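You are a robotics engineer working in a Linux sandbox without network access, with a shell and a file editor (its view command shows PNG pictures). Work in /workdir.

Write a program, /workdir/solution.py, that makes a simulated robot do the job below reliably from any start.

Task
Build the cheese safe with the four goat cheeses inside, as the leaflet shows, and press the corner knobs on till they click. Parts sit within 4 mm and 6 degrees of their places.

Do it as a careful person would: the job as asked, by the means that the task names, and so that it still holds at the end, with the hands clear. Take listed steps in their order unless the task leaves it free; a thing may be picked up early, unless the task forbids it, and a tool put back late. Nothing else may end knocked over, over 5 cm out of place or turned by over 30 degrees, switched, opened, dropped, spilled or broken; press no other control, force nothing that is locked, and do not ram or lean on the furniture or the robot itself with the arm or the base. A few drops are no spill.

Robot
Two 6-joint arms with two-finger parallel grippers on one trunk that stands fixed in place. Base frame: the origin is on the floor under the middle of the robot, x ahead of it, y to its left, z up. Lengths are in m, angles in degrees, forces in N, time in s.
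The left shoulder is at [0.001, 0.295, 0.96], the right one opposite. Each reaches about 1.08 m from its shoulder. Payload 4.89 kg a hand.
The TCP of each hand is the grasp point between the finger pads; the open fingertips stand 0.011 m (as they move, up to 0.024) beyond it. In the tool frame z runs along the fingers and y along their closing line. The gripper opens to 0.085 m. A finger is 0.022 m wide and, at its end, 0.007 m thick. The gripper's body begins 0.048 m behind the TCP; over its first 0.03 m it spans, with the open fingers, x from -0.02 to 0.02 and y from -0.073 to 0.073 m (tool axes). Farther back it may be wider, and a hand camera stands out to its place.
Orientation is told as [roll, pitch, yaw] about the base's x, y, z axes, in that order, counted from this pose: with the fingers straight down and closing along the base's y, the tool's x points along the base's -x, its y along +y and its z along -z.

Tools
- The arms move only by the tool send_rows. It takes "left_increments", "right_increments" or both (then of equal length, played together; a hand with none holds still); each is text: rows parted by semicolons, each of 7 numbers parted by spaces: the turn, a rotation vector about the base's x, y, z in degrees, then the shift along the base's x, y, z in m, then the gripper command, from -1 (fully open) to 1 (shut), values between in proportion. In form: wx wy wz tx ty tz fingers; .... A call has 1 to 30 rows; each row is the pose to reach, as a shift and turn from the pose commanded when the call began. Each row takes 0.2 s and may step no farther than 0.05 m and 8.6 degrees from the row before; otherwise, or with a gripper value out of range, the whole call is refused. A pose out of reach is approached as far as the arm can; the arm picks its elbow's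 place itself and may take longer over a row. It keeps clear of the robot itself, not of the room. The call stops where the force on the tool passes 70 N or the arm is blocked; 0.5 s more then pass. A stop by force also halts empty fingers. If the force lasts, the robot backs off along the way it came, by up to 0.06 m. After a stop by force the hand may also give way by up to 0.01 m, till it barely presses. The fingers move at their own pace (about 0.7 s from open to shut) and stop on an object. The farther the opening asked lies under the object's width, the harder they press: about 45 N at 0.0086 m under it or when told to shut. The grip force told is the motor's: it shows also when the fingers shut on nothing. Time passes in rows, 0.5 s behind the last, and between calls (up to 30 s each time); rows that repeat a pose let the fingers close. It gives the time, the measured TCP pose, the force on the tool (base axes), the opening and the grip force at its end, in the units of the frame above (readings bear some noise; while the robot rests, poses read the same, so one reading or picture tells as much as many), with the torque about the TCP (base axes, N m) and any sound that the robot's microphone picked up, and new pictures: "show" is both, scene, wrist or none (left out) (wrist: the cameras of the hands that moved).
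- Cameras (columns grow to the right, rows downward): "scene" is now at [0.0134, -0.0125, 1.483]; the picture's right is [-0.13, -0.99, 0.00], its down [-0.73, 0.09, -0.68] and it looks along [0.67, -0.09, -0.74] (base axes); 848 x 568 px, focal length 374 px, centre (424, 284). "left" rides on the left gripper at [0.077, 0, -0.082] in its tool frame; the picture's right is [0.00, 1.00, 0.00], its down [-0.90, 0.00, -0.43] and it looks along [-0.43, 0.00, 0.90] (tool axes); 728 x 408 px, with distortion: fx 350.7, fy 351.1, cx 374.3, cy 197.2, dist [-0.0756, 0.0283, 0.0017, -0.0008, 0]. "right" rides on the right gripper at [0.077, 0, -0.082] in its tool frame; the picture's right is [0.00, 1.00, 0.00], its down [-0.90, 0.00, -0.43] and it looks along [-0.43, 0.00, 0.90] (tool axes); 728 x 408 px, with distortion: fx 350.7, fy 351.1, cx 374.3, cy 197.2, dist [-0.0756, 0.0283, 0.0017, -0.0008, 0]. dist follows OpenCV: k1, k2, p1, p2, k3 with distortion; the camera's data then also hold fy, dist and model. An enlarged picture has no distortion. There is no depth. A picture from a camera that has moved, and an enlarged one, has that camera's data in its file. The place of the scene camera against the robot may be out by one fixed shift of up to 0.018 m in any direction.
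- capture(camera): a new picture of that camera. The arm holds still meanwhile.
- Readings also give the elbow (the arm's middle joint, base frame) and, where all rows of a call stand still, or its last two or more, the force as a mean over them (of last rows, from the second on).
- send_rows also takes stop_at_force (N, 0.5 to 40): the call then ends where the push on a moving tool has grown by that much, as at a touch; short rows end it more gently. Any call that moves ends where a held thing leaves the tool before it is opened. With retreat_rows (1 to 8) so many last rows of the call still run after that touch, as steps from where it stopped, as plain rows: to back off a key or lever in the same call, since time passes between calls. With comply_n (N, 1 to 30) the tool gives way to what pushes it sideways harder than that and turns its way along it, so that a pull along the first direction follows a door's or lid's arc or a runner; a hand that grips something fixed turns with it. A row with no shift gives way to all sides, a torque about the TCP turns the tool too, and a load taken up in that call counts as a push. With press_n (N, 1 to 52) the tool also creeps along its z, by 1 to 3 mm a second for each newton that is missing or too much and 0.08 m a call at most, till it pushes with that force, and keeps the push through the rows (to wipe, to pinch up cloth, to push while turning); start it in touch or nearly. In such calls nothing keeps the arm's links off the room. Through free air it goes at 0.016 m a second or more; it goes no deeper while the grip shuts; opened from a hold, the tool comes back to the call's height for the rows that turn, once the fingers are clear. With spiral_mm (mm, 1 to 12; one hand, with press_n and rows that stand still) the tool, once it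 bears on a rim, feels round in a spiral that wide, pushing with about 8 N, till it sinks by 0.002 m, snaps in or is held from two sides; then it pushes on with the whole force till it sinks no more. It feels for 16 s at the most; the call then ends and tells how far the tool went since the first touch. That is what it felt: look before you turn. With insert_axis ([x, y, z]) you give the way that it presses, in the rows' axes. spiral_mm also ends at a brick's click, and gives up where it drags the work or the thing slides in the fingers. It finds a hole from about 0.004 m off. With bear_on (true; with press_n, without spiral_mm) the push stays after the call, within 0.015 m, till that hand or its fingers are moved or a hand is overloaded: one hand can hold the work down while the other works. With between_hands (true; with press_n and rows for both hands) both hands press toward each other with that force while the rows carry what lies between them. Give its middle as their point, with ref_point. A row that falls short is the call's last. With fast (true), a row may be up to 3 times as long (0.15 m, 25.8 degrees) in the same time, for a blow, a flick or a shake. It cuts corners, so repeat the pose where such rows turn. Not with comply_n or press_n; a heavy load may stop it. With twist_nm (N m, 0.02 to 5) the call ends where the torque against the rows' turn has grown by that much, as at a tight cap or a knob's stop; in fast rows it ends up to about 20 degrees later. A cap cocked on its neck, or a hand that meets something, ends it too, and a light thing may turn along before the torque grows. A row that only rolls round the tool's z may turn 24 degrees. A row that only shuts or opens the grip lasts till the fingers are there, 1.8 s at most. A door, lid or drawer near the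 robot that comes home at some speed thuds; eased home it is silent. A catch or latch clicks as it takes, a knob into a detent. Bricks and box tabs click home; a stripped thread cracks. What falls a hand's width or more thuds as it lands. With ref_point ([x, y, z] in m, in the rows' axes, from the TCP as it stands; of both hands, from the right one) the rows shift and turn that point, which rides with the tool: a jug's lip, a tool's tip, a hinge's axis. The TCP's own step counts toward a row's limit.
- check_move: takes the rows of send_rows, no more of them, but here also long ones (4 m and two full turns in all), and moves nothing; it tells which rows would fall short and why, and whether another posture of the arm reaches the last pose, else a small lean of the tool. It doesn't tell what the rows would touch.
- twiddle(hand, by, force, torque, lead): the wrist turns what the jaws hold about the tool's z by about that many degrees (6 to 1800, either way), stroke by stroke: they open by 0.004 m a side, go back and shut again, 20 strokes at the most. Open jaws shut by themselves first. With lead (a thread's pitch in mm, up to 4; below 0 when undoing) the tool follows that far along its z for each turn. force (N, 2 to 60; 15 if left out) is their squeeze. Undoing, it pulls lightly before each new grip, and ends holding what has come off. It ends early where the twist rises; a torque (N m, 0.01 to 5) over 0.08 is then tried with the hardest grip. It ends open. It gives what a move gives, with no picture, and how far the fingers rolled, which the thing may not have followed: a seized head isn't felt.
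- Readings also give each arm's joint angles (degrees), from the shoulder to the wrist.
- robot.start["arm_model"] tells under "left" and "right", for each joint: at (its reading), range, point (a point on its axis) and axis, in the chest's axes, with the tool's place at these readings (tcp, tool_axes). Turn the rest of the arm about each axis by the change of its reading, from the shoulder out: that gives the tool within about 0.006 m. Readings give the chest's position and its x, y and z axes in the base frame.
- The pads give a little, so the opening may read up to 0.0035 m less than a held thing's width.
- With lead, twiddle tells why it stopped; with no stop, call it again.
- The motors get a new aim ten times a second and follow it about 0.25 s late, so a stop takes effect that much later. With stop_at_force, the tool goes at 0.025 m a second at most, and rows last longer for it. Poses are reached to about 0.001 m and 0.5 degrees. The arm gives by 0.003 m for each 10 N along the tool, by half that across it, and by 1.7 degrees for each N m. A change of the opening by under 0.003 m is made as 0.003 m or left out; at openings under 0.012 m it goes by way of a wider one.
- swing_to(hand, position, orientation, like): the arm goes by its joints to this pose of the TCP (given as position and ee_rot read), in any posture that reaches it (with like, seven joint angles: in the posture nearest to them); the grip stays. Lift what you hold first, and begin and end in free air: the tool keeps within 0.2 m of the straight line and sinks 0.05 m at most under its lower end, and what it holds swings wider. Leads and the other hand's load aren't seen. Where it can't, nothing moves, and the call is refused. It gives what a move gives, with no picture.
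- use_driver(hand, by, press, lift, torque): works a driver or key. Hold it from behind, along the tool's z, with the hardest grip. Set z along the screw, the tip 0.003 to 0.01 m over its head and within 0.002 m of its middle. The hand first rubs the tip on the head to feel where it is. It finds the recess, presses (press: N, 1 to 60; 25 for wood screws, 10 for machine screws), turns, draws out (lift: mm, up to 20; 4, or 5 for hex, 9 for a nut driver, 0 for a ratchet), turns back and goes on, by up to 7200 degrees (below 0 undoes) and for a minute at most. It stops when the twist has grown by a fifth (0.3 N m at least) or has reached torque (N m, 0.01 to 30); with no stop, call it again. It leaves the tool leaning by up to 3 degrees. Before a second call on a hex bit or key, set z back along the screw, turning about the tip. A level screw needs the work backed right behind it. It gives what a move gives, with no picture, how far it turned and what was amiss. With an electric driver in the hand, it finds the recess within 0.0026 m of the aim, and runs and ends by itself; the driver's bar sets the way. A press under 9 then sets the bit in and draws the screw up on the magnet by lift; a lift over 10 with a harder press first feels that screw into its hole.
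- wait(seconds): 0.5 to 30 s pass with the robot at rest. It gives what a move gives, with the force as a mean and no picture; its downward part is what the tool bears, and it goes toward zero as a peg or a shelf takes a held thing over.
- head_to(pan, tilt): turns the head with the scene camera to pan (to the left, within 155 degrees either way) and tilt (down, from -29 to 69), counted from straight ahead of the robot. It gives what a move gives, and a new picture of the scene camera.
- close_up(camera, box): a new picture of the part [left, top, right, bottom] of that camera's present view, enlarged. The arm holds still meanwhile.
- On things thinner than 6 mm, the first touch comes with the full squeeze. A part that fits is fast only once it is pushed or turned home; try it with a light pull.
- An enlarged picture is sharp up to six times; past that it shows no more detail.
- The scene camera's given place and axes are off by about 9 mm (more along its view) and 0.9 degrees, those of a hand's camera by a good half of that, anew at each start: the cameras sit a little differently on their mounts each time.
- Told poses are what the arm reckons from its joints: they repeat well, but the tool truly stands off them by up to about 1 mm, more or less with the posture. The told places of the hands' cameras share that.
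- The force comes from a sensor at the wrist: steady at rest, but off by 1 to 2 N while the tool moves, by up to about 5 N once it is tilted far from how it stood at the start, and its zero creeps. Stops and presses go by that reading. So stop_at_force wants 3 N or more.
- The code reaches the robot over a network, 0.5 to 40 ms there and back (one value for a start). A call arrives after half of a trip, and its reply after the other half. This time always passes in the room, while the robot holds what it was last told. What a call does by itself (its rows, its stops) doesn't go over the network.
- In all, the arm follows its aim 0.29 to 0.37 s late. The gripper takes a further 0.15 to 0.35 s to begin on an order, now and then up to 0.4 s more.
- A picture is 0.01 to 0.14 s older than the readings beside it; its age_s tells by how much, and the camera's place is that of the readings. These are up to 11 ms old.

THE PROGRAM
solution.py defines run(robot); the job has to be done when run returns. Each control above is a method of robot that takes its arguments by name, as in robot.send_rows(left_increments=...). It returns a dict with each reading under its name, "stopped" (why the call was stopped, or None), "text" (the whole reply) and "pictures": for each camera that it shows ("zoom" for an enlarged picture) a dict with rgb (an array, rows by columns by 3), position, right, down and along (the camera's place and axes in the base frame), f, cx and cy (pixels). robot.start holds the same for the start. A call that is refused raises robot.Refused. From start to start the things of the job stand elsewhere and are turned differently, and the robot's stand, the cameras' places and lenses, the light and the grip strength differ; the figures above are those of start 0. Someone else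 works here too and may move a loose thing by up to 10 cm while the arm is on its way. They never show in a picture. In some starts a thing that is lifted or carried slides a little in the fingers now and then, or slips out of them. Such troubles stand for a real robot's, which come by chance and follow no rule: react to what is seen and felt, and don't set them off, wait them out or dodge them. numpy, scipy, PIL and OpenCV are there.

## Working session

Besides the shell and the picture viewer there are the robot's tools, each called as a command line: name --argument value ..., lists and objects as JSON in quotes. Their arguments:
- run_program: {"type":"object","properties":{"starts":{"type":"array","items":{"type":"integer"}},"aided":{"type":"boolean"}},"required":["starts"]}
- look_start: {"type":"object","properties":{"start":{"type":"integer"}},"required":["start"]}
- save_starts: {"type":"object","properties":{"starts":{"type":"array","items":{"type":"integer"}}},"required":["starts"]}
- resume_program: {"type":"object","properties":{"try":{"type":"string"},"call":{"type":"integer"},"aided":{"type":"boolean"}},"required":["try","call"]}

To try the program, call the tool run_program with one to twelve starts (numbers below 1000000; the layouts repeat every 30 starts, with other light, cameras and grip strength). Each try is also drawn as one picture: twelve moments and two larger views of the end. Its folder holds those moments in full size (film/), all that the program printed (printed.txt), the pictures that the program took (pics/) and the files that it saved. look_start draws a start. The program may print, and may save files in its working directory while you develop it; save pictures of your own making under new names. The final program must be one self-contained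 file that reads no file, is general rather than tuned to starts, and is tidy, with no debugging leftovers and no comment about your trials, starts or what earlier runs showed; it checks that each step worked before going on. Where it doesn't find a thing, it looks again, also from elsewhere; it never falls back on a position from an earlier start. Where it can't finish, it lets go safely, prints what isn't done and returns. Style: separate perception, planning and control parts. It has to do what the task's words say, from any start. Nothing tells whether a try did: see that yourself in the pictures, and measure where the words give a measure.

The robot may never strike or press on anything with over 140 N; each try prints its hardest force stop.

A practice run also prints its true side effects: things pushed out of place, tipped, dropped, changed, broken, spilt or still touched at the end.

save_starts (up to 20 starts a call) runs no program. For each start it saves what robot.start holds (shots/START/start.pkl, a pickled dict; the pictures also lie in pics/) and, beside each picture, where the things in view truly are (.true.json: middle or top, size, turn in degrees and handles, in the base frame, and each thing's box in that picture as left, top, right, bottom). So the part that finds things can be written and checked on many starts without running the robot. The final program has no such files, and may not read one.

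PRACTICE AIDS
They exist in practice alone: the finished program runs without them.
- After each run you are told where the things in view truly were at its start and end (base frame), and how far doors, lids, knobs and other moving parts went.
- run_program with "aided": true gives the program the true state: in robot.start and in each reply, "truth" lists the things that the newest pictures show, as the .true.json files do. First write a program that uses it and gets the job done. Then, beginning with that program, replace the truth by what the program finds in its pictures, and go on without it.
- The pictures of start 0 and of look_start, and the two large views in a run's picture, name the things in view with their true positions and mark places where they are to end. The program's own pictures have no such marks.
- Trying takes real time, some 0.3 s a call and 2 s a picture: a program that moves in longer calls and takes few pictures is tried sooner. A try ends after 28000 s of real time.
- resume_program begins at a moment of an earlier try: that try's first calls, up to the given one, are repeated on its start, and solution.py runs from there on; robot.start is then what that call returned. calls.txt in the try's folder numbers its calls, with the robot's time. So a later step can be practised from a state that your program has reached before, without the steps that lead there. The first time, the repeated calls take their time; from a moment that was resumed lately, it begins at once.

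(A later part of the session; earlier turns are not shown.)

View /workdir/view/s433b.png

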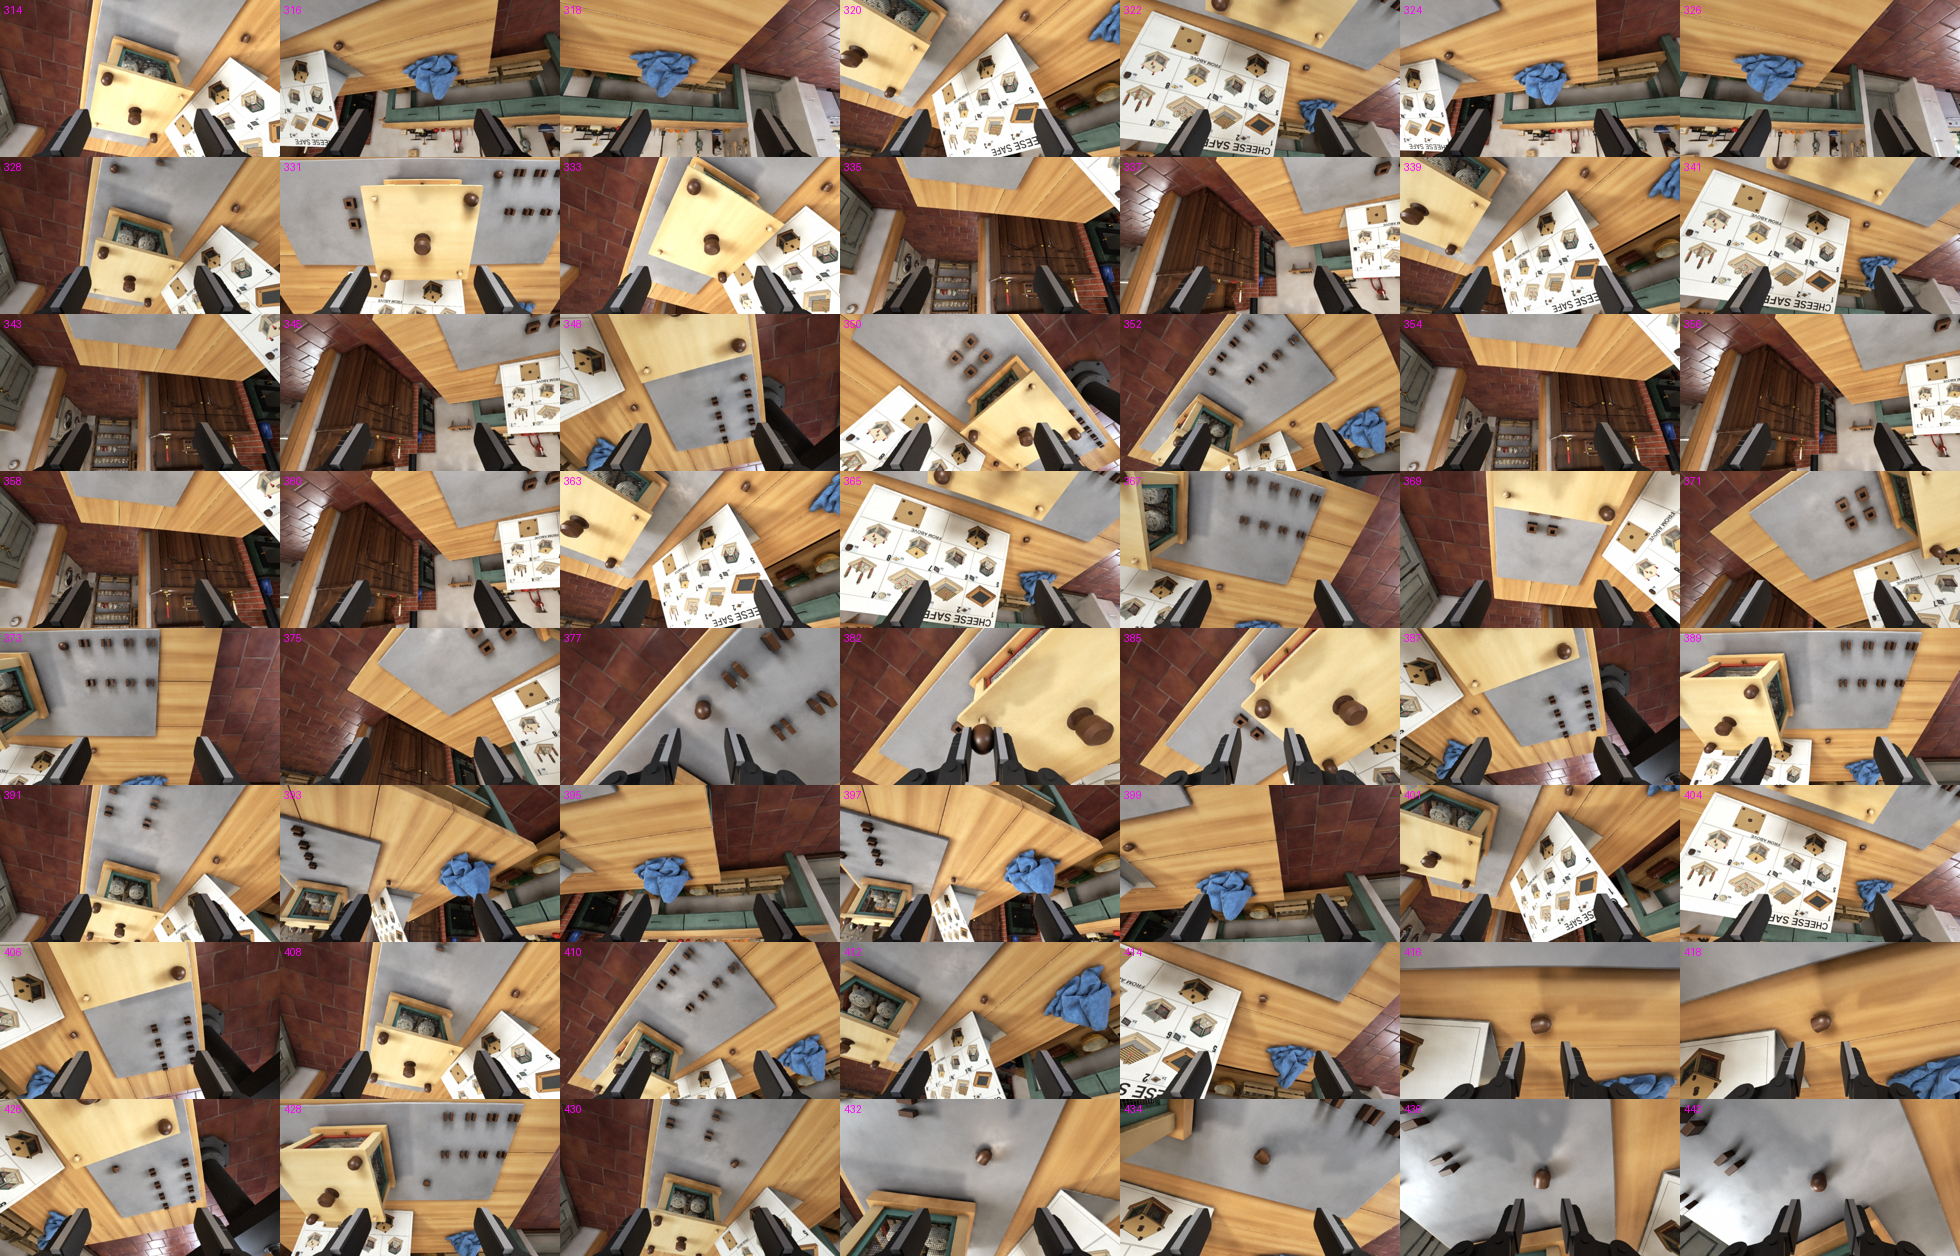

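```bash
cd /workdir; cat dev/data.py; cat src/50_arm.py; sed -n 1,120p src/30_view.py; ls dev
```

```text
exec(open('/workdir/dev/lib.py').read())
def wview(p,M=np.eye(4)):
    p=loadpic(p)
    T=p['tool'] if 'tool' in p else frame(Rotation.from_euler('xyz',p['rot'],degrees=True).as_matrix(),p['tcp'])@DOWN
    v=View(p,M,[(fingers(round(p.get('width',0.085),3)),T)]); v.tool=T; v.truth=p.get('truth'); return v
def floor_of(tr): return tpose([t for t in tr if 'floor' in t['name']][0])
def load006(s):
    vs=[wview(f'/workdir/runs/006_start{s}/{n}.pkl') for n in('s0','s1','s2')]
    F=floor_of(sum([v.truth for v in vs],[]))
    def posed(v): return F@shift(v[:3])@turn(v[3:6])
    def mounted(v): return shift(v[6:9])@turn(v[9:])
    def sample(v,r):
        for w in vs: w.mount=mounted(v)
        return [EdgeSamples(w,FLOOR.shape,posed(v),(),r) for w in vs]
    v,q,l=adjust(sample,lambda v,g:g.predicted(posed(v),g.view.told@mounted(v)),(.0007,.0007,.0005,.2,.2,.3,.006,.006,.006,.7,.7,.7),(0.02,0.012,0.005,0.002,0.001))
    for w in vs: w.mount=mounted(v)
    near={n:wview(f'/workdir/runs/006_start{s}/{n}.pkl',mounted(v)) for n in('post','pan','knob','rack','ch1','ch2','ch3','ch4')}
    return levelled(posed(v)),vs,near
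def load008(s):
    R,c=records(f'008_start{s}'); st=c[12]
    return st['floor'],[recview(R,n,st['mount']) for n in(4,6,8,10,12)],R,c
SURVEYS=[os.path.basename(p) for p in sorted(glob.glob('/workdir/runs/0*_start*')) if os.path.basename(p)[:3] in('008','010','011') or os.path.basename(p) in('009_start304','009_start306')]
def survey_views(run):
    """Raw wrist views of a recorded survey (mount = identity), the true floor, and the records."""
    R,c=records(run); n=5 if run[:3] in('008','009') else 9
    idx=[i for i,e in enumerate(R) if e[0]=='capture' and e[1]['camera']=='right'][:n]
    tr=sum([R[i][2].get('truth') or [] for i in idx],[])
    return [recview(R,i) for i in idx],floor_of(tr),R
def true_mount(vs,F):
    def posed(v): return F@shift(v[:3])@turn(v[3:6])
    def mounted(v): return shift(v[6:9])@turn(v[9:])
    def sample(v,r):
        for w in vs: w.mount=mounted(v)
        return [EdgeSamples(w,FLOOR.shape,posed(v),(),r) for w in vs]
    v,q,l=adjust(sample,lambda v,g:g.predicted(posed(v),g.view.told@mounted(v)),(.0007,.0007,.00001,.2,.2,.4,.006,.006,.006,.7,.7,.7),(0.02,0.012,0.005,0.002,0.001))
    for w in vs: w.mount=mounted(v)
    return mounted(v),posed(v),q
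def aligned(run):
    F,M=pickle.load(open('/workdir/dev/aligned.pkl','rb'))[run]; vs=survey_views(run)[0]
    for v,m in zip(vs,M): v.mount=m
    return vs,F


# ======================================================================================
# Control
# ======================================================================================

class Mishap(Exception):
    """A step went wrong; the text says how."""


def steps(start, goal, length=0.049):
    """The poses of a straight move, no farther apart than a row may be."""
    rotation, vector = difference(start, goal)
    count = int(np.ceil(max(np.linalg.norm(vector) / length, np.linalg.norm(rotation) / 8.5, 0.5)))
    return [displaced(start, rotation * share, vector * share) for share in np.arange(1, count + 1) / count]


def nearest_on(line, pose):
    """The pose on a line of poses that is nearest to this one."""
    options = []
    for start, end in zip(line, line[1:]):
        rotation, vector = difference(start, end)
        share = np.clip((pose - start)[:3, 3] @ vector / max(vector @ vector, 1e-12), 0, 1)
        options.append(displaced(start, share * rotation, share * vector))
    return min(options, key=lambda option: distance(option, pose))


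class Arm:
    """One arm with its gripper and its camera."""

    CALL_ROWS = 30

    def __init__(self, robot, side):
        self.robot = robot
        self.side = side
        self.readings = robot.start
        self.aim = self.pose  # the commanded pose, which rows count from
        self.opening = FULL_OPENING
        self.mount = np.eye(4)
        self.strength = 45.0  # the full grip's force
        self.sounds = collections.Counter()

    def reading(self, name):
        return self.readings[f"{self.side}_{name}"]

    @property
    def pose(self):
        rotation = Rotation.from_euler("xyz", self.reading("ee_rot"), degrees=True)
        return frame(rotation.as_matrix(), self.reading("position")) @ DOWN

    @property
    def width(self):
        return self.reading("gripper_width")

    def holds(self, job, force=1.0):
        """Whether the fingers press on the job's part; they may lie askew on one that has fallen."""
        slack = 0.008 if job.slot is None else 0.003
        return -0.003 < self.width - job.kind.hold.width < slack and self.reading("gripper_force") > force

    def play(self, *poses, **options):
        """Moves through the poses, and tells whether that went without a stop."""
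        rows = [row for a, b in zip([self.aim, *poses], poses) for row in steps(a, b)]
        fingers_command = 1 - 2 * self.opening / FULL_OPENING
        start = self.aim
        for first in range(0, len(rows), self.CALL_ROWS):
            batch = rows[first:first + self.CALL_ROWS]
            text = ";".join(" ".join(f"{value:.5f}" for value in np.r_[(*difference(start, row), fingers_command)])
                            for row in batch)
            self.readings = self.robot.send_rows(**{f"{self.side}_increments": text}, **options)
            for heard in re.findall(r"heard:(.*)", self.readings["text"]):
                self.sounds.update(re.findall(r"\w+", heard.replace("click", "snap")))
            if self.readings["stopped"]:
                self._reckon_aim(nearest_on([start, *batch], self.pose))
                return False
            start = batch[-1]
        self._reckon_aim(start)
        return True

    def _reckon_aim(self, expected):
        """The joints stick a little, so small misses are taken over only in part."""
        rotation, vector = difference(expected, self.pose)
        share = 0.25 if np.linalg.norm(vector) < 0.003 and np.linalg.norm(rotation) < 1.5 else 1
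        self.aim = displaced(expected, share * rotation, share * vector)

    def move(self, *poses):
        """Moves through the poses, in what should be free air."""
        for way in (poses, poses[-1:]):
            if not self.play(*way):
                raise Mishap(f"the arm was {self.readings['stopped']}")
            if distance(self.pose, poses[-1]) < 0.003:
                return
        raise Mishap("the arm fell short of its aim")

    def push_down(self, goal, force):
        """Goes over the goal and down to it and beyond, until something bears that force."""
        self.play(at_height(goal, self.aim), raised(goal, -0.005 - 0.0008 * force), stop_at_force=force)
        return self.pose[2, 3] - goal[2, 3]

    def set_opening(self, opening):
        self.opening = opening
        self.play(self.aim)

    def open_and_leave(self, opening, goal):
        self.opening = opening
        self.move(self.aim, *steps(self.aim, goal, 0.025))

    def grip(self, job):
        """Closes the fingers on a part, gently if it is soft, and tells whether they hold it."""
        hold = job.kind.hold
        if hold.squeeze is None:
            self.set_opening(0.0)
            self.strength = max(self.reading("gripper_force"), 15.0)
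        else:
            self.set_opening(hold.width - max(0.0022, 0.0006 + 0.0095 * hold.squeeze / self.strength))
            for _ in range(4):
                before = self.width
                if self.play(self.aim) and abs(self.width - before) < 0.0005:
                    break
        return self.holds(job, force=2.5)

    def look(self):
        picture = self.robot.capture(camera=self.side)["pictures"][self.side]
        return View({**picture, "position": apply(self.pose, CAMERA_PLACE)}, self.mount,
                    [(fingers(round(self.width, 3)), self.pose)])


# ======================================================================================
# Perception
# ======================================================================================

class View:
    """A picture, its camera, and the hand that stood in front of the camera."""

    DIRECTIONS = 8
    UNSEEN = -10000  # the pixel of a point that isn't in front of the camera

    def __init__(self, picture, mount=np.eye(4), hand=()):
        self.rgb = np.asarray(picture["rgb"], np.float32)
        axes = np.column_stack([picture["right"], picture["down"], picture["along"]])
        self.told = rigid(frame(axes, picture["position"]))
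        self.mount = mount
        self.hand = list(hand)
        self.focal = np.array([picture["f"], picture.get("fy", picture["f"])])
        self.middle = np.array([picture["cx"], picture["cy"]]) - 0.5
        self.distortion = picture.get("dist")
        self.size = np.array(self.rgb.shape[1::-1])

    @property
    def pose(self):
        return self.told @ self.mount

    def pixels(self, local):
        """The pixels of points in the camera's frame."""
        depth = np.maximum(local[..., 2], 1e-3)
        x, y = (local[..., 0] / depth).clip(-2, 2), (local[..., 1] / depth).clip(-2, 2)
        if self.distortion is not None:
            k1, k2, p1, p2, k3 = self.distortion
            r2 = x * x + y * y
            scale = 1 + r2 * (k1 + r2 * (k2 + r2 * k3))
            x, y = (x * scale + 2 * p1 * x * y + p2 * (r2 + 2 * x * x),
                    y * scale + p1 * (r2 + 2 * y * y) + 2 * p2 * x * y)
        pixels = np.stack([x, y], axis=-1) * self.focal + self.middle
        return np.where(local[..., 2:] > 0.01, pixels, self.UNSEEN)

    def project(self, points):
        return self.pixels(apply(inverse(self.pose), points))

    def contains(self, pixels, border=3):
        return ((pixels >= border) & (pixels <= self.size - 1 - border)).all(axis=-1)

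    def hidden(self, points, bodies):
        """Whether the hand or one of the bodies, (shape, pose) pairs, hides each point."""
        hidden = np.zeros(len(points), bool)
        eye = self.pose[:3, 3]
        sights = unit(points - eye)
        for shape, pose in [*self.hand, *bodies]:
            toward = shape.middle(pose) - eye
            if (toward @ toward - (sights @ toward) ** 2).min(initial=1) < (shape.radius + 0.001) ** 2:
                back = inverse(pose)
                hidden |= shape.hides(apply(back, points), apply(back, eye), -0.001)
        return hidden

    def channels(self):
        """Brightness and two colour differences, each scaled so that its grain has a slope of about 1."""
        red, green, blue = np.moveaxis(self.rgb, -1, 0)
        channels = np.dstack([(red + green + blue) / 3, red - green, green - blue])
        slopes = np.gradient(cv2.GaussianBlur(channels, (0, 0), 0.5, sigmaY=1.2), axis=1)[::3, ::3]
        grain = np.percentile(np.abs(slopes), 35, axis=(0, 1)) / 0.454
        return channels / np.maximum(grain, 0.3).astype(np.float32)

    def edge_maps(self):
        """For each direction, how clearly an edge that faces this way passes near each pixel."""
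        down, across = np.gradient(cv2.GaussianBlur(self.channels, (0, 0), 0.8), axis=(0, 1))
        slopes = ((across + 1j * down) ** 2).sum(axis=2)
        doubled = np.exp(-2j * np.pi * np.arange(self.DIRECTIONS) / self.DIRECTIONS).astype(np.complex64)
        clear = clarity(np.sqrt(np.abs(slopes)))
        return np.array([cv2.blur(clear * (unit_slopes.real.clip(0) ** 2), (3, 3))
                         for unit_slopes in doubled[:, None, None] * (slopes / (np.abs(slopes) + 1e-6))])

    def uncovered(self):
        """1 where the picture shows the room, 0 where it shows the hand."""
        mask = np.ones(self.rgb.shape[:2], np.float32)
        for shape, pose in self.hand:
            for solid in shape.solids:
                pixels = self.project(apply(pose, solid.corners)).round().astype(np.int32)
                if pixels.min() > self.UNSEEN:
                    cv2.fillConvexPoly(mask, cv2.convexHull(pixels), 0)
        return cv2.erode(mask, np.ones((7, 7)))

    def tones(self):
        """Lightness, yellowness and greenness. Their differences don't depend on exposure or colour cast."""
        red, green, blue = np.moveaxis(np.log(cv2.GaussianBlur(self.rgb, (0, 0), 0.8) + 12), -1, 0)
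        return np.dstack([(red + green + blue) / 3, (red + green) / 2 - blue, green - red])

    def render(self, scenery):
        """For each pixel, which thing of the scenery it shows (-1 for none), and how far ahead that is."""
        grid = np.dstack(np.meshgrid(*(np.arange(0, length, 2) for length in self.size)))
        slopes = cv2.undistortPoints(((grid - self.middle) / self.focal).reshape(-1, 1, 2), np.eye(3),
                                     np.array(self.distortion, float))
        rays = np.dstack([slopes.reshape(grid.shape), np.ones(grid.shape[:2])]).astype(np.float32)
        sights = unit(rays)
        things, depths = np.full(grid.shape[:2], -1), np.full(grid.shape[:2], np.inf)
        for index, (shape, pose) in enumerate(scenery):
            local = inverse(self.pose) @ pose
            for solid in shape.solids:
                toward = apply(local, solid.centre)
                near = toward @ toward - (sights @ toward) ** 2 < solid.radius ** 2
                normals = solid.planes[:, :3] @ local[:3, :3].T
                rates = rays[near] @ normals.T + 1e-9
                crossings = (normals @ local[:3, 3] - solid.planes[:, 3]) / rates
                enter = np.where(rates < 0, crossings, 0).max(axis=1, initial=0)
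                leave = np.where(rates > 0, crossings, np.inf).min(axis=1, initial=np.inf)
                hit = (enter > 0) & (enter < np.minimum(leave, depths[near]))
                near[near] = hit
                things[near], depths[near] = index, enter[hit]
        return tuple(image.repeat(2, axis=0).repeat(2, axis=1)[:self.size[1], :self.size[0]]
                     for image in (things, depths))

    def sample(self, image, points):
        return cv2.remap(image, self.project(points).astype(np.float32), None, cv2.INTER_LINEAR)

    def tones_at(self, points, bodies):
a1.py
a2.py
a3.py
a4.py
a5.py
a6.py
a7.py
aligned.pkl
b1.py
b2.py
b3.py
b4.py
b5.py
b6.py
base.py
build.py
c1.py
c10.py
c11.py
c12.py
c13.py
c2.py
c3.py
c4.py
c5.py
c6.py
c7.py
c8.py
c9.py
chain.py
cover.py
data.py
draw.py
drops.py
e1.py
e2.py
e3.py
e4.py
e5.py
ed.py
events.py
f1.py
f2.py
f3.py
facing.py
fall.py
final_027.py
final_035.py
finalpics.py
harness.py
heldset.py
kin.py
lg.sh
lib.py
lib0.py
lint.py
mk.sh
mock.py
mont.py
mount0.pkl
mounts.pkl
p1.py
p2.py
patch_survey.py
replay.py
rig.py
s1.py
shifted.py
shovetest.py
show.sh
slides.py
src_012
src_013
src_018
src_020
src_022
src_024
src_025
src_026
src_027
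src_030
src_032
src_035
summ.py
summ.txt
sv1.py
sv2.py
sv3.py
sv4.py
t1.py
t10.py
t11.py
t12.py
t13.py
t14.py
t15.py
t2.py
t3.py
t4.py
t5.py
t6.py
t7.py
t8.py
t9.py
tools.py
tough.py
x_hand.py
x_pinch.py
x_scoop.py
```

```bash
cd /workdir; cat src/35_find.py; cat src/20_kit.py
```

```text
@dataclass
class Area:
    """A level rectangle to search in: its frame, its ranges along that frame's x and y, and a grid."""

    pose: np.ndarray
    xs: tuple
    ys: tuple
    pitch: float = 0.003

    def widened(self, along, across, **changes):
        return replace(self, xs=np.add(self.xs, (-along, along)), ys=np.add(self.ys, (-across, across)), **changes)

    def grid(self, height=0.0, rim=0):
        """The grid's points in the base frame, with rim more of them on each side."""
        xs, ys = (low + self.pitch * np.arange(-rim, round((high - low) / self.pitch) + 1 + rim)
                  for low, high in (self.xs, self.ys))
        x, y = np.meshgrid(xs, ys)
        return apply(self.pose, np.dstack([x, y, np.full_like(x, height)]))


def rim_points(solid, count=20):
    """Points round the solid as seen from above, and the outward direction at each."""
    flat = np.unique(solid.corners[:, :2].round(6), axis=0)
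    ring = flat[ConvexHull(flat).vertices]
    sides = np.roll(ring, -1, axis=0) - ring
    ends = np.cumsum(np.linalg.norm(sides, axis=1))
    marks = (np.arange(count) + 0.5) * ends[-1] / count
    index = np.searchsorted(ends, marks)
    along = unit(sides[index])
    return ring[index] + sides[index] - (ends[index] - marks)[:, None] * along, along[:, ::-1] * (1, -1)


def contrasts(kind, views, area, yaws):
    """For each turn and each place of the area's grid, how far it stands out the way this kind of part does."""
    rim = int((1.5 * kind.half_width + 0.03) / area.pitch)
    rows, columns = area.grid().shape[:2]
    scores = np.zeros((len(yaws), rows, columns), np.float32)
    for solid, height, tone in kind.contrasts:
        points, outward = rim_points(solid)
        pairs = np.stack([points - 0.8 * area.pitch * outward, points + 2 * area.pitch * outward], axis=1)
        total, weight = np.zeros_like(scores), np.full_like(scores, 0.25 * len(points))
        grid = area.grid(height, rim)
        for view in views:
            seen = view.sample(view.uncovered, grid)
            layer = view.sample(view.tones, grid) @ np.float32(np.divide(tone, np.dot(tone, tone)))
            for index, yaw in enumerate(yaws):
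                for pair in np.round(pairs @ turn(yaw * Z)[:2, :2].T / area.pitch).astype(int) + rim:
                    inside, outside = (np.s_[y:y + rows, x:x + columns] for x, y in pair)
                    valid = seen[inside] * seen[outside]
                    total[index] += valid * np.clip(layer[inside] - layer[outside], -0.5, 1)
                    weight[index] += valid
        scores += total / weight / len(kind.contrasts)
    return scores


def spot(kind, views, area, count):
    """The places in the area that look most like this kind of part, as (contrast, rough pose)."""
    period = min(kind.lookalike or kind.symmetry, 180)
    yaws = np.arange(0, period, 6 if kind.half_width > 0.03 else 30) if period else (0,)
    scores, cells = contrasts(kind, views, area, yaws), area.grid()
    best, best_yaw = scores.max(axis=0), np.take(yaws, scores.argmax(axis=0))
    peaks = np.argwhere((best == ndimage.maximum_filter(best, 7)) & (best > 0.2))
    return [(best[peak], frame(area.pose[:3, :3], cells[peak]) @ turn(best_yaw[peak] * Z))
            for peak in sorted(map(tuple, peaks), key=lambda peak: -best[peak])[:count]]


def measure(kind, guess, views, others, doubt):
    """The fit of a part that stands level, about that far from the guess."""
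    swing = min(8, np.degrees(doubt / kind.half_width)) if kind.symmetry else 0
    reaches = [reach for reach in (0.012, 0.006, 0.003, 0.0015, 0.001) if reach <= 2 * doubt]
    return fit_shape(kind.shape, guess, views, (doubt, doubt, 0.0005, 0, 0, swing), others, reaches=reaches)


def label_evidence(pose, views, others):
    """Above 0 if the views show the front panel's label where this pose has it, below 0 if they show none."""
    label, rail = (apply(pose, [(side * x, -0.004, z) for side in (-1, 1) for x in xs for z in (0.1095, 0.1125)])
                   for xs in (np.linspace(0.002, 0.028, 7), np.linspace(0.037, 0.053, 5)))
    total = 0.0
    for view in views:
        frontal = unit(label.mean(axis=0) - view.pose[:3, 3]) @ pose[:3, 1]
        tones = [view.tones_at(points, others) for points in (label, rail)]
        if frontal > 0.25 and min(map(len, tones)) > 6:
            paler = np.median(tones[0][:, 2]) - np.median(tones[1][:, 2])
            total += frontal * (np.clip(paler / -REDDER[2], 0, 1) - 0.5)
    return total


def measure_surely(kind, guess, views, others):
    """Measures a part, and tries the shifts and turns after which it looks much the same."""
    fit = measure(kind, guess, views, others, 0.002)
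    echoes = [fit.pose @ shift(echo) for echo in kind.echoes if not echo[2]]
    fit = best_of([fit, *(measure(kind, echo, views, others, 0.002) for echo in echoes)])
    turns = np.arange(kind.lookalike, kind.symmetry, kind.lookalike) if kind.lookalike else ()
    fits = [fit, *(measure(kind, fit.pose @ turn(angle * Z), views, others, 0.001) for angle in turns)]
    note("facings", kind.name, [round(fit.evidence) for fit in fits], kind is FRONT and [round(label_evidence(fit.pose, views, others), 2) for fit in fits])
    return max(fits, key=lambda fit: label_evidence(fit.pose, views, others)) if kind is FRONT else best_of(fits)


def taken(point, bodies):
    return any(shape.gap(apply(inverse(pose), point)) < 0.009 for shape, pose in bodies)


def overlaps(kind, pose, bodies, depth=0.0025):
    """Whether a part at this pose is sunk that deep in one of the bodies, other than a stand of its kind."""
    points, middle = apply(pose, kind.body.skin), kind.body.middle(pose)
    near = [(shape, other) for shape, other in bodies
            if np.linalg.norm(middle - shape.middle(other)) < kind.body.radius + shape.radius]
    return any(shape.gap(apply(inverse(other), points)).min() < -depth for shape, other in near
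               if shape is not kind.stand)


def find(kind, count, views, area, others, witnesses):
    """The fits of up to count parts of a kind in the area, each borne out by that many views."""
    if count < 1:
        return []
    others, found = list(others), []
    turns = np.arange(-2, 3) * (3 if kind.half_width > 0.03 else 15) if kind.symmetry else (0,)
    guesses = (guess for _, guess in spot(kind, views, area, 300) if not taken(kind.body.middle(guess), others))
    guesses, tried = itertools.islice(guesses, 8 + 4 * count), []

    def likely(fit):
        return (fit.length > 3000 * kind.shape.radius and fit.quality > 0.4 and not overlaps(kind, fit.pose, others)
                and contrasts(kind, views, Area(fit.pose, (0, 0), (0, 0)), (0,)).item() > 0.1)

    while len(found) < count:
        tried = [measure(kind, fit.pose, views, others, 0.002) for fit in tried if likely(fit)]
        for guess in guesses:
            snapped = snap(kind.shape, [guess @ turn(angle * Z) for angle in turns], views, others)
            tried.append(measure(kind, snapped, views, others, 0.002))
            if tried[-1].quality > 0.7 and likely(tried[-1]):
                break
        best = max(filter(likely, tried), key=lambda fit: fit.quality, default=None)
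        tried = [fit for fit in tried if fit is not best]
        best = best and measure_surely(kind, best.pose, views, others)
        if best is None or not best.convincing:
            break
        note("found", kind.name, len(tried), best.quality, best.length, best.witnesses(2000 * kind.shape.radius))
        if best.witnesses(2000 * kind.shape.radius) >= witnesses:
            found.append(best)
            others.append((kind.body, best.pose))
    return found


def find_floor(view):
    """The pose of the safe's floor in a picture of the whole table, or None."""
    fits = []
    for height in np.arange(0.55, 0.96, 0.05):
        area = Area(shift(height * Z), (0.3, 1.2), (-0.8, 0.8), 0.007)
        for contrast, guess in spot(FLOOR, [view], area, 2):
            fit = fit_shape(FLOOR.shape, guess, [view], (0.03, 0.03, 0.03, 0, 0, 5), reaches=(0.012, 0.006, 0.003))
            if contrast > 0.45 and fit.quality > 0.7:
                fits.append((contrast + fit.quality, fit.pose))
    return max(fits, key=lambda pair: pair[0])[1] if fits else None


def grey_span(views, pose, reach, sides):
    """Where along the pose's y the grey board ends on each side, and the lesser step in tone there."""
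    grid = Area(pose, sides, (-reach, reach), 0.004).grid()
    masks = [view.sample(view.uncovered, grid) for view in views]
    layers = [view.sample(view.tones[..., 1], grid) for view in views]
    seen = sum(masks) > 0.5
    yellow = sum(layer * mask for layer, mask in zip(layers, masks)) / (sum(masks) + 1e-6)
    profile = np.array([np.percentile(row[shown], 15) if shown.sum() > 10 else np.nan
                        for row, shown in zip(yellow, seen)])
    rise = ndimage.uniform_filter1d(np.nan_to_num(profile[4:] - profile[:-4]), 3)
    across = apply(inverse(pose), grid[2:-2, 0])[:, 1]
    low, high = np.argmax(-rise * (across < -0.06)), np.argmax(rise * (across > 0.06))
    return (across[low], across[high]), min(-rise[low], rise[high])


def find_board(views, middle):
    """The grey board, whose edges run along the axes of a pose on it.

    Its x runs along its length, and its front, at -y, is the long side toward the robot.
    """
    poses = [middle @ turn(angle * Z) for angle in (0, 90, 180, 270)]
    spans = [(*grey_span(views, pose, 0.32, (-0.3, 0.3)), pose) for pose in poses if pose[:2, 1] @ pose[:2, 3] > 0]
    (front, back), _, pose = max(spans, key=lambda span: span[1])
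    ends = grey_span(views, pose @ turn(-90 * Z), 0.65, (-back, -front))[0]
    note("board", [round(float(span[1]), 2) for span in spans], front, back, ends)
    return Area(pose, ends, (front, back))
@dataclass(frozen=True)
class Hold:
    """How the fingers take a part. Heights count from the part's underside."""

    height: float   # middle of the stretch that the pads close on
    depth: float    # how far the fingertips reach past that
    lowest: float   # no fingertip goes lower
    width: float    # the part's width between the pads
    opening: float  # the opening to come and go with
    step: float     # degrees between the directions in which the fingers may close
    leans: tuple    # how far the fingers may lean about that line, toward the camera's side and from it
    squeeze: float = None  # the grip force for a soft part; others get the full grip


@dataclass(frozen=True)
class Catch:
    """How the fingers can take a part that has fallen."""

    opening: float         # the opening to come with
    places: tuple          # poses on the part; the fingers come down their z and close along their y
    leans: tuple           # how far the fingers may lean about that y
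    depths: tuple          # how far the fingertips may reach past a place, the best first
    skews: tuple = (0,)    # how far the pads may slant to the faces until the part is lifted
    offsets: tuple = (0,)  # how far the part may lie off their middle until they close
    presses: tuple = ()    # points 0.01 under its top as it lies, over which the fingertips can shove it


@dataclass(frozen=True, eq=False)
class Kind:
    """A sort of part. Its frame lies in the middle of its underside, with z up."""

    name: str
    shape: Shape         # as the cameras see it
    body: Shape          # a simpler form, to keep clear of
    contrasts: tuple     # (upright solid, height, tone): how a section stands out from around it
    symmetry: float      # it is the same after this turn; 0 if it is round
    slots: tuple = ()    # its places in the safe, in the floor's frame
    hold: Hold = None
    catch: Catch = None
    lookalike: float = 0  # it looks much the same after this turn
    echoes: tuple = ()   # and after these shifts
    flips: tuple = ()    # and from afar, once it has fallen, after these turns about its middle
    clear: float = 0.65  # with less of its outline on edges than this, it may have fallen over
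    gauze: Shape = None
    stand: Shape = None  # what props it up on the board
    travel: float = 0    # the way from where it can first touch the safe to its place
    force: float = 4     # the push with which it is put in
    press: float = 18    # the push that takes it home where it sticks
    aside: float = 0     # how far off its place it is held for the camera to see past it

    @property
    def half_width(self):
        return np.abs(self.body.corners[:, :2]).max()

    @property
    def height(self):
        return self.body.corners[:, 2].max()


LIGHTER, BROWNER = (0.12, 0, 0), (-0.3, 0.25, -0.25)
YELLOWER, GREYER = (0, 0.1, 0), (0, -0.1, 0)
GREENER, REDDER = (0, 0, 0.15), (0, 0, -0.5)

CORNERS = ((-1, -1), (1, -1), (1, 1), (-1, 1))
POST_PITCH = 0.075
FLOOR_TOP, SLATE_TOP, RACK_TOP, WALL_TOP, ROOF_TOP, PIN_TOP = 0.03, 0.0305, 0.0415, 0.147, 0.157, 0.168


def on_each_side(offset):
    """A place at the front of the safe, and the same at its right, back and left."""
    return tuple(turn(angle * Z) @ shift(offset) for angle in (0, 90, 180, 270))


def in_each_corner(pitch, height):
    return tuple(shift((a * pitch, b * pitch, height)) for a, b in CORNERS)


def spun(heights, step):
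    return tuple(shift(height * Z) @ turn(spin * Z) for height in heights for spin in range(0, 360, step))


def either_way(least, most):
    return tuple(lean for lean in range(-most, most + 1, 15) if abs(lean) >= least)


def describe_floor():
    """The plate stands on feet that don't show."""
    plate, slate = block(0.095, 0.095, 0.006, FLOOR_TOP), block(0.063, 0.063, FLOOR_TOP, SLATE_TOP)
    holes = [square(0.0061, FLOOR_TOP, (a * POST_PITCH, b * POST_PITCH)) for a, b in CORNERS]
    return Kind("floor", Shape([plate], [square(0.063, SLATE_TOP), *holes]),
                Shape([block(0.095, 0.095, 0, FLOOR_TOP)]),
                ((plate, FLOOR_TOP, YELLOWER), (slate, SLATE_TOP, GREYER)), symmetry=90)


def describe_rack():
    slats = [box((-0.062, 0.062), (y - 0.0055, y + 0.0055), (0.007, 0.011))
             for y in np.linspace(-0.0565, 0.0565, 8)]
    handle = [turned_solid((0.006, 0.011), (0.006, 0.05)),
              turned_solid((0.006, 0.05), (0.008, 0.057), (0.008, 0.0666), (0.004, 0.069))]
    grate = block(0.062, 0.062, 0, 0.011)
    return Kind("rack", Shape(slats + handle), Shape([grate, peg(0.008, 0.011, 0.069)]),
                ((grate, 0.011, YELLOWER),), symmetry=180, lookalike=90, slots=(shift(SLATE_TOP * Z),),
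                echoes=(0.016 * Y, -0.016 * Y), flips=(90 * Z,),
                hold=Hold(0.062, 0.012, 0.02, 0.016, 0.04, 15, (-30, 30)),
                catch=Catch(0.03, spun((0.061,), 15), either_way(0, 90), (0.01,)))


def describe_cheese():
    wheel = turned_solid((0.0232, 0), (0.025, 0.005), (0.025, 0.017), (0.0235, 0.0213), (0.0231, 0.0218),
                         (0.0225, 0.022))
    return Kind("cheese", Shape([wheel]), Shape([peg(0.025, 0, 0.022)]), ((wheel, 0.018, LIGHTER),),
                symmetry=0, slots=in_each_corner(0.033, RACK_TOP), force=3, clear=0.75,
                hold=Hold(0.012, 0.008, 0.004, 0.0496, 0.062, 15, (-45, 45), squeeze=6),
                catch=Catch(0.06, spun((0.011,), 15), either_way(0, 90), (0.008, 0.003)))


def describe_post():
    """The grooves face +x and +y."""
    span = (0.019, 0.136)
    column = [box((-0.01, 0.005), (-0.01, 0.005), span), box((0.005, 0.01), (-0.01, -0.004), span),
              box((-0.01, -0.004), (0.005, 0.01), span), box((0.004, 0.01), (0.004, 0.01), span)]
    tenon = Solid(np.vstack([square(0.0045, 0), square(0.006, 0.003), square(0.006, 0.019)]))
    pin = turned_solid((0.004, 0.136), (0.004, 0.154), (0.00225, 0.157))
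    shaft, socket = block(0.01, 0.01, *span), block(0.015, 0.015, 0, 0.016)
    return Kind("post", Shape([*column, tenon, pin]), Shape([shaft, tenon, peg(0.004, 0.136, 0.157)]),
                ((socket, 0.004, BROWNER), (socket, 0.014, BROWNER),
                 (shaft, 0.03, LIGHTER), (shaft, 0.08, YELLOWER), (shaft, 0.134, LIGHTER)),
                symmetry=360, lookalike=90, slots=on_each_side((-POST_PITCH, -POST_PITCH, 0.011)),
                echoes=tuple(step * 0.01 * Z for step in (-2, -1, 1, 2)), flips=(180 * X, 90 * Z, 180 * Z, 270 * Z),
                hold=Hold(0.122, 0.013, 0.03, 0.02, 0.036, 90, (-30, 30)),
                catch=Catch(0.032, spun(np.linspace(0.028, 0.127, 12), 90), either_way(30, 150),
                            (0.008, 0.003, -0.002, -0.0055), (0, 15, -15), (0, 0.004, -0.004),
                            presses=np.linspace(0.035 * Z, 0.12 * Z, 5)),
                stand=Shape([socket]), travel=0.019, force=8)


def describe_panel(name, tone, slots, symmetry, trim=()):
    """The panel runs along x, and -y is its outer side."""
    rails = [block(0.056, 0.0035, 0, 0.012), block(0.056, 0.0035, 0.105, 0.117)]
    stiles = [Solid([[side * x, face * (0.0035 - bevel), z] for face in (-1, 1)
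                     for z, bevel in ((0, 0.0015), (0.003, 0), (0.114, 0), (0.117, 0.0015))
                     for x in (0.056, 0.0693 - bevel)]) for side in (-1, 1)]
    clips = [box((x - 0.01, x + 0.01), (-0.01, 0.01), (0, 0.013)) for x in (-0.05, 0.05)]
    joints = [np.array([(x, -0.003, 0.117), (x, 0.003, 0.117)]) for x in (-0.056, 0.056)]
    sheet = block(0.0693, 0.0035, 0, 0.117)
    borders = ((0, 0.0585, (0, 0.02, -0.02, 0.04, -0.04, 0.058, -0.058)), (90, 0.0693, (0, 0.02, -0.02, 0.04, -0.04)))
    edges = tuple(shift(0.0585 * Z) @ turn((side + flip) * Y) @ shift((along, 0, out - 0.006)) @ turn(spin * Z)
                  for side, out, alongs in borders for along in alongs for flip in (0, 180) for spin in (0, 180))
    return Kind(name, Shape([*rails, *stiles, *trim], joints), Shape([sheet, *trim]),
                ((sheet, 0.007, tone), (sheet, 0.112, tone), *((stile, 0.06, tone) for stile in stiles)),
                symmetry, slots, lookalike=180,
                echoes=tuple(step * way for step in (-3, -2, -1, 1, 2, 3) for way in (0.0045 * X, 0.005 * Z)),
                flips=(180 * X, 180 * Y, 180 * Z, 90 * Y), gauze=Shape([block(0.056, 0.0005, 0.012, 0.105)]),
                hold=Hold(0.111, 0.012, 0.03, 0.007, 0.026, 180, (-25, 25)), stand=Shape(clips),
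                catch=Catch(0.022, edges, either_way(0, 45), (0.012, 0.007, 0.003, 0), (0, 18, -18, 32, -32),
                            (0, 0.004, -0.004)),
                travel=WALL_TOP - FLOOR_TOP, force=8)


def describe_roof():
    plate = block(0.095, 0.095, 0, 0.01)
    handle = [turned_solid((0.009, 0.01), (0.009, 0.02)),
              turned_solid((0.009, 0.02), (0.014, 0.024), (0.014, 0.036), (0.009, 0.04))]
    holes = [circle(0.0046, 0.01, (a * POST_PITCH, b * POST_PITCH), 16) for a, b in CORNERS]
    return Kind("roof", Shape([plate, *handle], [circle(0.015, 0.01), *holes]),
                Shape([plate, peg(0.014, 0.01, 0.04)]),
                ((plate, 0.01, YELLOWER), (handle[1], 0.032, BROWNER)), symmetry=90,
                slots=(shift(WALL_TOP * Z),), hold=Hold(0.03, 0.01, 0.014, 0.028, 0.05, 5, (-60, -30)),
                catch=Catch(0.042, spun((0.03,), 15), either_way(0, 75), (0.01, 0.005), presses=square(0.05, 0)),
                travel=PIN_TOP - WALL_TOP, force=12, aside=0.1)


def describe_knob():
    dome = [(0.00985 * np.cos(angle), 0.012 + 0.011 * np.sin(angle))
            for angle in np.radians((0, 18, 36, 54, 72, 85))]
    cap = turned_solid((0.00985, 0), *dome)
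    return Kind("knob", Shape([cap]), Shape([peg(0.01, 0, 0.023)]), ((cap, 0.011, BROWNER),),
                symmetry=0, slots=in_each_corner(POST_PITCH, ROOF_TOP),
                hold=Hold(0.008, 0.005, 0.003, 0.0197, 0.038, 15, (-25, 25)), clear=0.85,
                catch=Catch(0.032, spun((0.007,), 15), either_way(0, 120), (0.007, 0.0035, 0.002)),
                flips=(180 * X, *(angle * axis for angle in (45, 90, 135) for axis in circle(1, 0, sides=8))),
                travel=PIN_TOP - ROOF_TOP, force=12, press=38)


LABEL = box((-0.031, 0.031), (-0.0038, -0.003), (0.106, 0.116))
CATCH = box((-0.004, 0.004), (-0.0135, -0.003), (0.002, 0.01))
WALLS = on_each_side((0, -POST_PITCH, FLOOR_TOP))

FLOOR = describe_floor()
RACK = describe_rack()
CHEESE = describe_cheese()
POST = describe_post()
PANEL = describe_panel("gauze panel", GREENER, WALLS[1:], 180)
FRONT = describe_panel("front panel", REDDER, WALLS[:1], 360, (LABEL, CATCH))
ROOF = describe_roof()
KNOB = describe_knob()
LEAFLET_STEPS = (RACK, CHEESE, POST, PANEL, FRONT, ROOF, KNOB)

DOWN = turn(180 * Y)
CAMERA_PLACE = np.array([0.077, 0, -0.082])
FULL_OPENING = 0.085
FINGER_HALF_WIDTH = 0.011


def fingertip(opening):
    """How far the fingertips stand beyond the tool's centre; they move on an arc."""
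    return np.sqrt(0.0575 ** 2 - (opening / 2 - 0.0055) ** 2) - 0.033


def open_pads():
    """The pads of the open fingers as the hand's camera sees them: rubber and backing, with round ends."""
    tip, radius = 0.0103, 0.005
    side = [(FINGER_HALF_WIDTH, tip - 0.0375),
            *((FINGER_HALF_WIDTH - radius * (1 - np.cos(angle)), tip - radius * (1 - np.sin(angle)))
              for angle in np.radians((0, 30, 60, 90)))]
    return Shape([Solid([(a * x, b * (FULL_OPENING / 2 + y), z) for a in (-1, 1) for x, z in side for y in layer])
                  for b in (-1, 1) for layer in ((0, 0.0012), (0.0014, 0.0064))])


@functools.lru_cache(maxsize=None)
def fingers(opening):
    """The two fingers in the tool's frame: pad, finger, inner and outer link of each."""
    tip, inner, spread = fingertip(opening), opening / 2, opening / FULL_OPENING
    knuckle_y, knuckle_z = 0.064 + 0.009 * np.sqrt(spread), -0.064 - 0.024 * spread
    pad = [(FINGER_HALF_WIDTH, inner + y, tip + z) for y in (0, 0.007) for z in (0, -0.0375)]
    finger = [(x, inner + y, tip + z) for x, y, z in (
        (0.008, 0.007, -0.008), (0.008, 0.013, -0.016), (0.0135, 0.001, -0.039), (0.0135, 0.013, -0.039),
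        (0.0135, 0.031, -0.047), (0.0135, 0.031, -0.058), (0.0135, 0.001, -0.058))]
    inner_link = [(0.02, y, z) for y, z in (
        (inner + 0.003, tip - 0.04), (inner + 0.013, tip - 0.042), (inner + 0.013, tip - 0.05),
        (0.021, -0.08), (0.006, -0.08), (0.006, -0.072))]
    outer_link = [(0.022, y, z) for y, z in (
        (inner + 0.031, tip - 0.047), (knuckle_y, knuckle_z + 0.004), (knuckle_y, knuckle_z - 0.006),
        (0.03, -0.092), (0.02, -0.06))]
    return Shape([Solid([(a * x, side * y, z) for a in (-1, 1) for x, y, z in piece])
                  for side in (-1, 1) for piece in (pad, finger, inner_link, outer_link)])


def jaws(opening):
    """Points in the room that the pads sweep as they close, in the tool's frame."""
    tip, across = fingertip(opening), np.linspace(-opening / 2, opening / 2, int(opening / 0.004))
    return np.array(list(itertools.product((-0.008, 0, 0.008), across, tip - np.arange(0.002, 0.03, 0.006))))


@functools.lru_cache(maxsize=None)
def hand(opening):
    """The whole hand in the tool's frame: fingers, palm, body and camera."""
    camera = apply(shift(CAMERA_PLACE) @ turn(-25.4 * Y), block(0.022, 0.026, -0.032, 0.004).corners)
    return fingers(opening) + Shape([block(0.022, 0.04, -0.08, -0.048), peg(0.04, -0.15, -0.075), Solid(camera)])
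```

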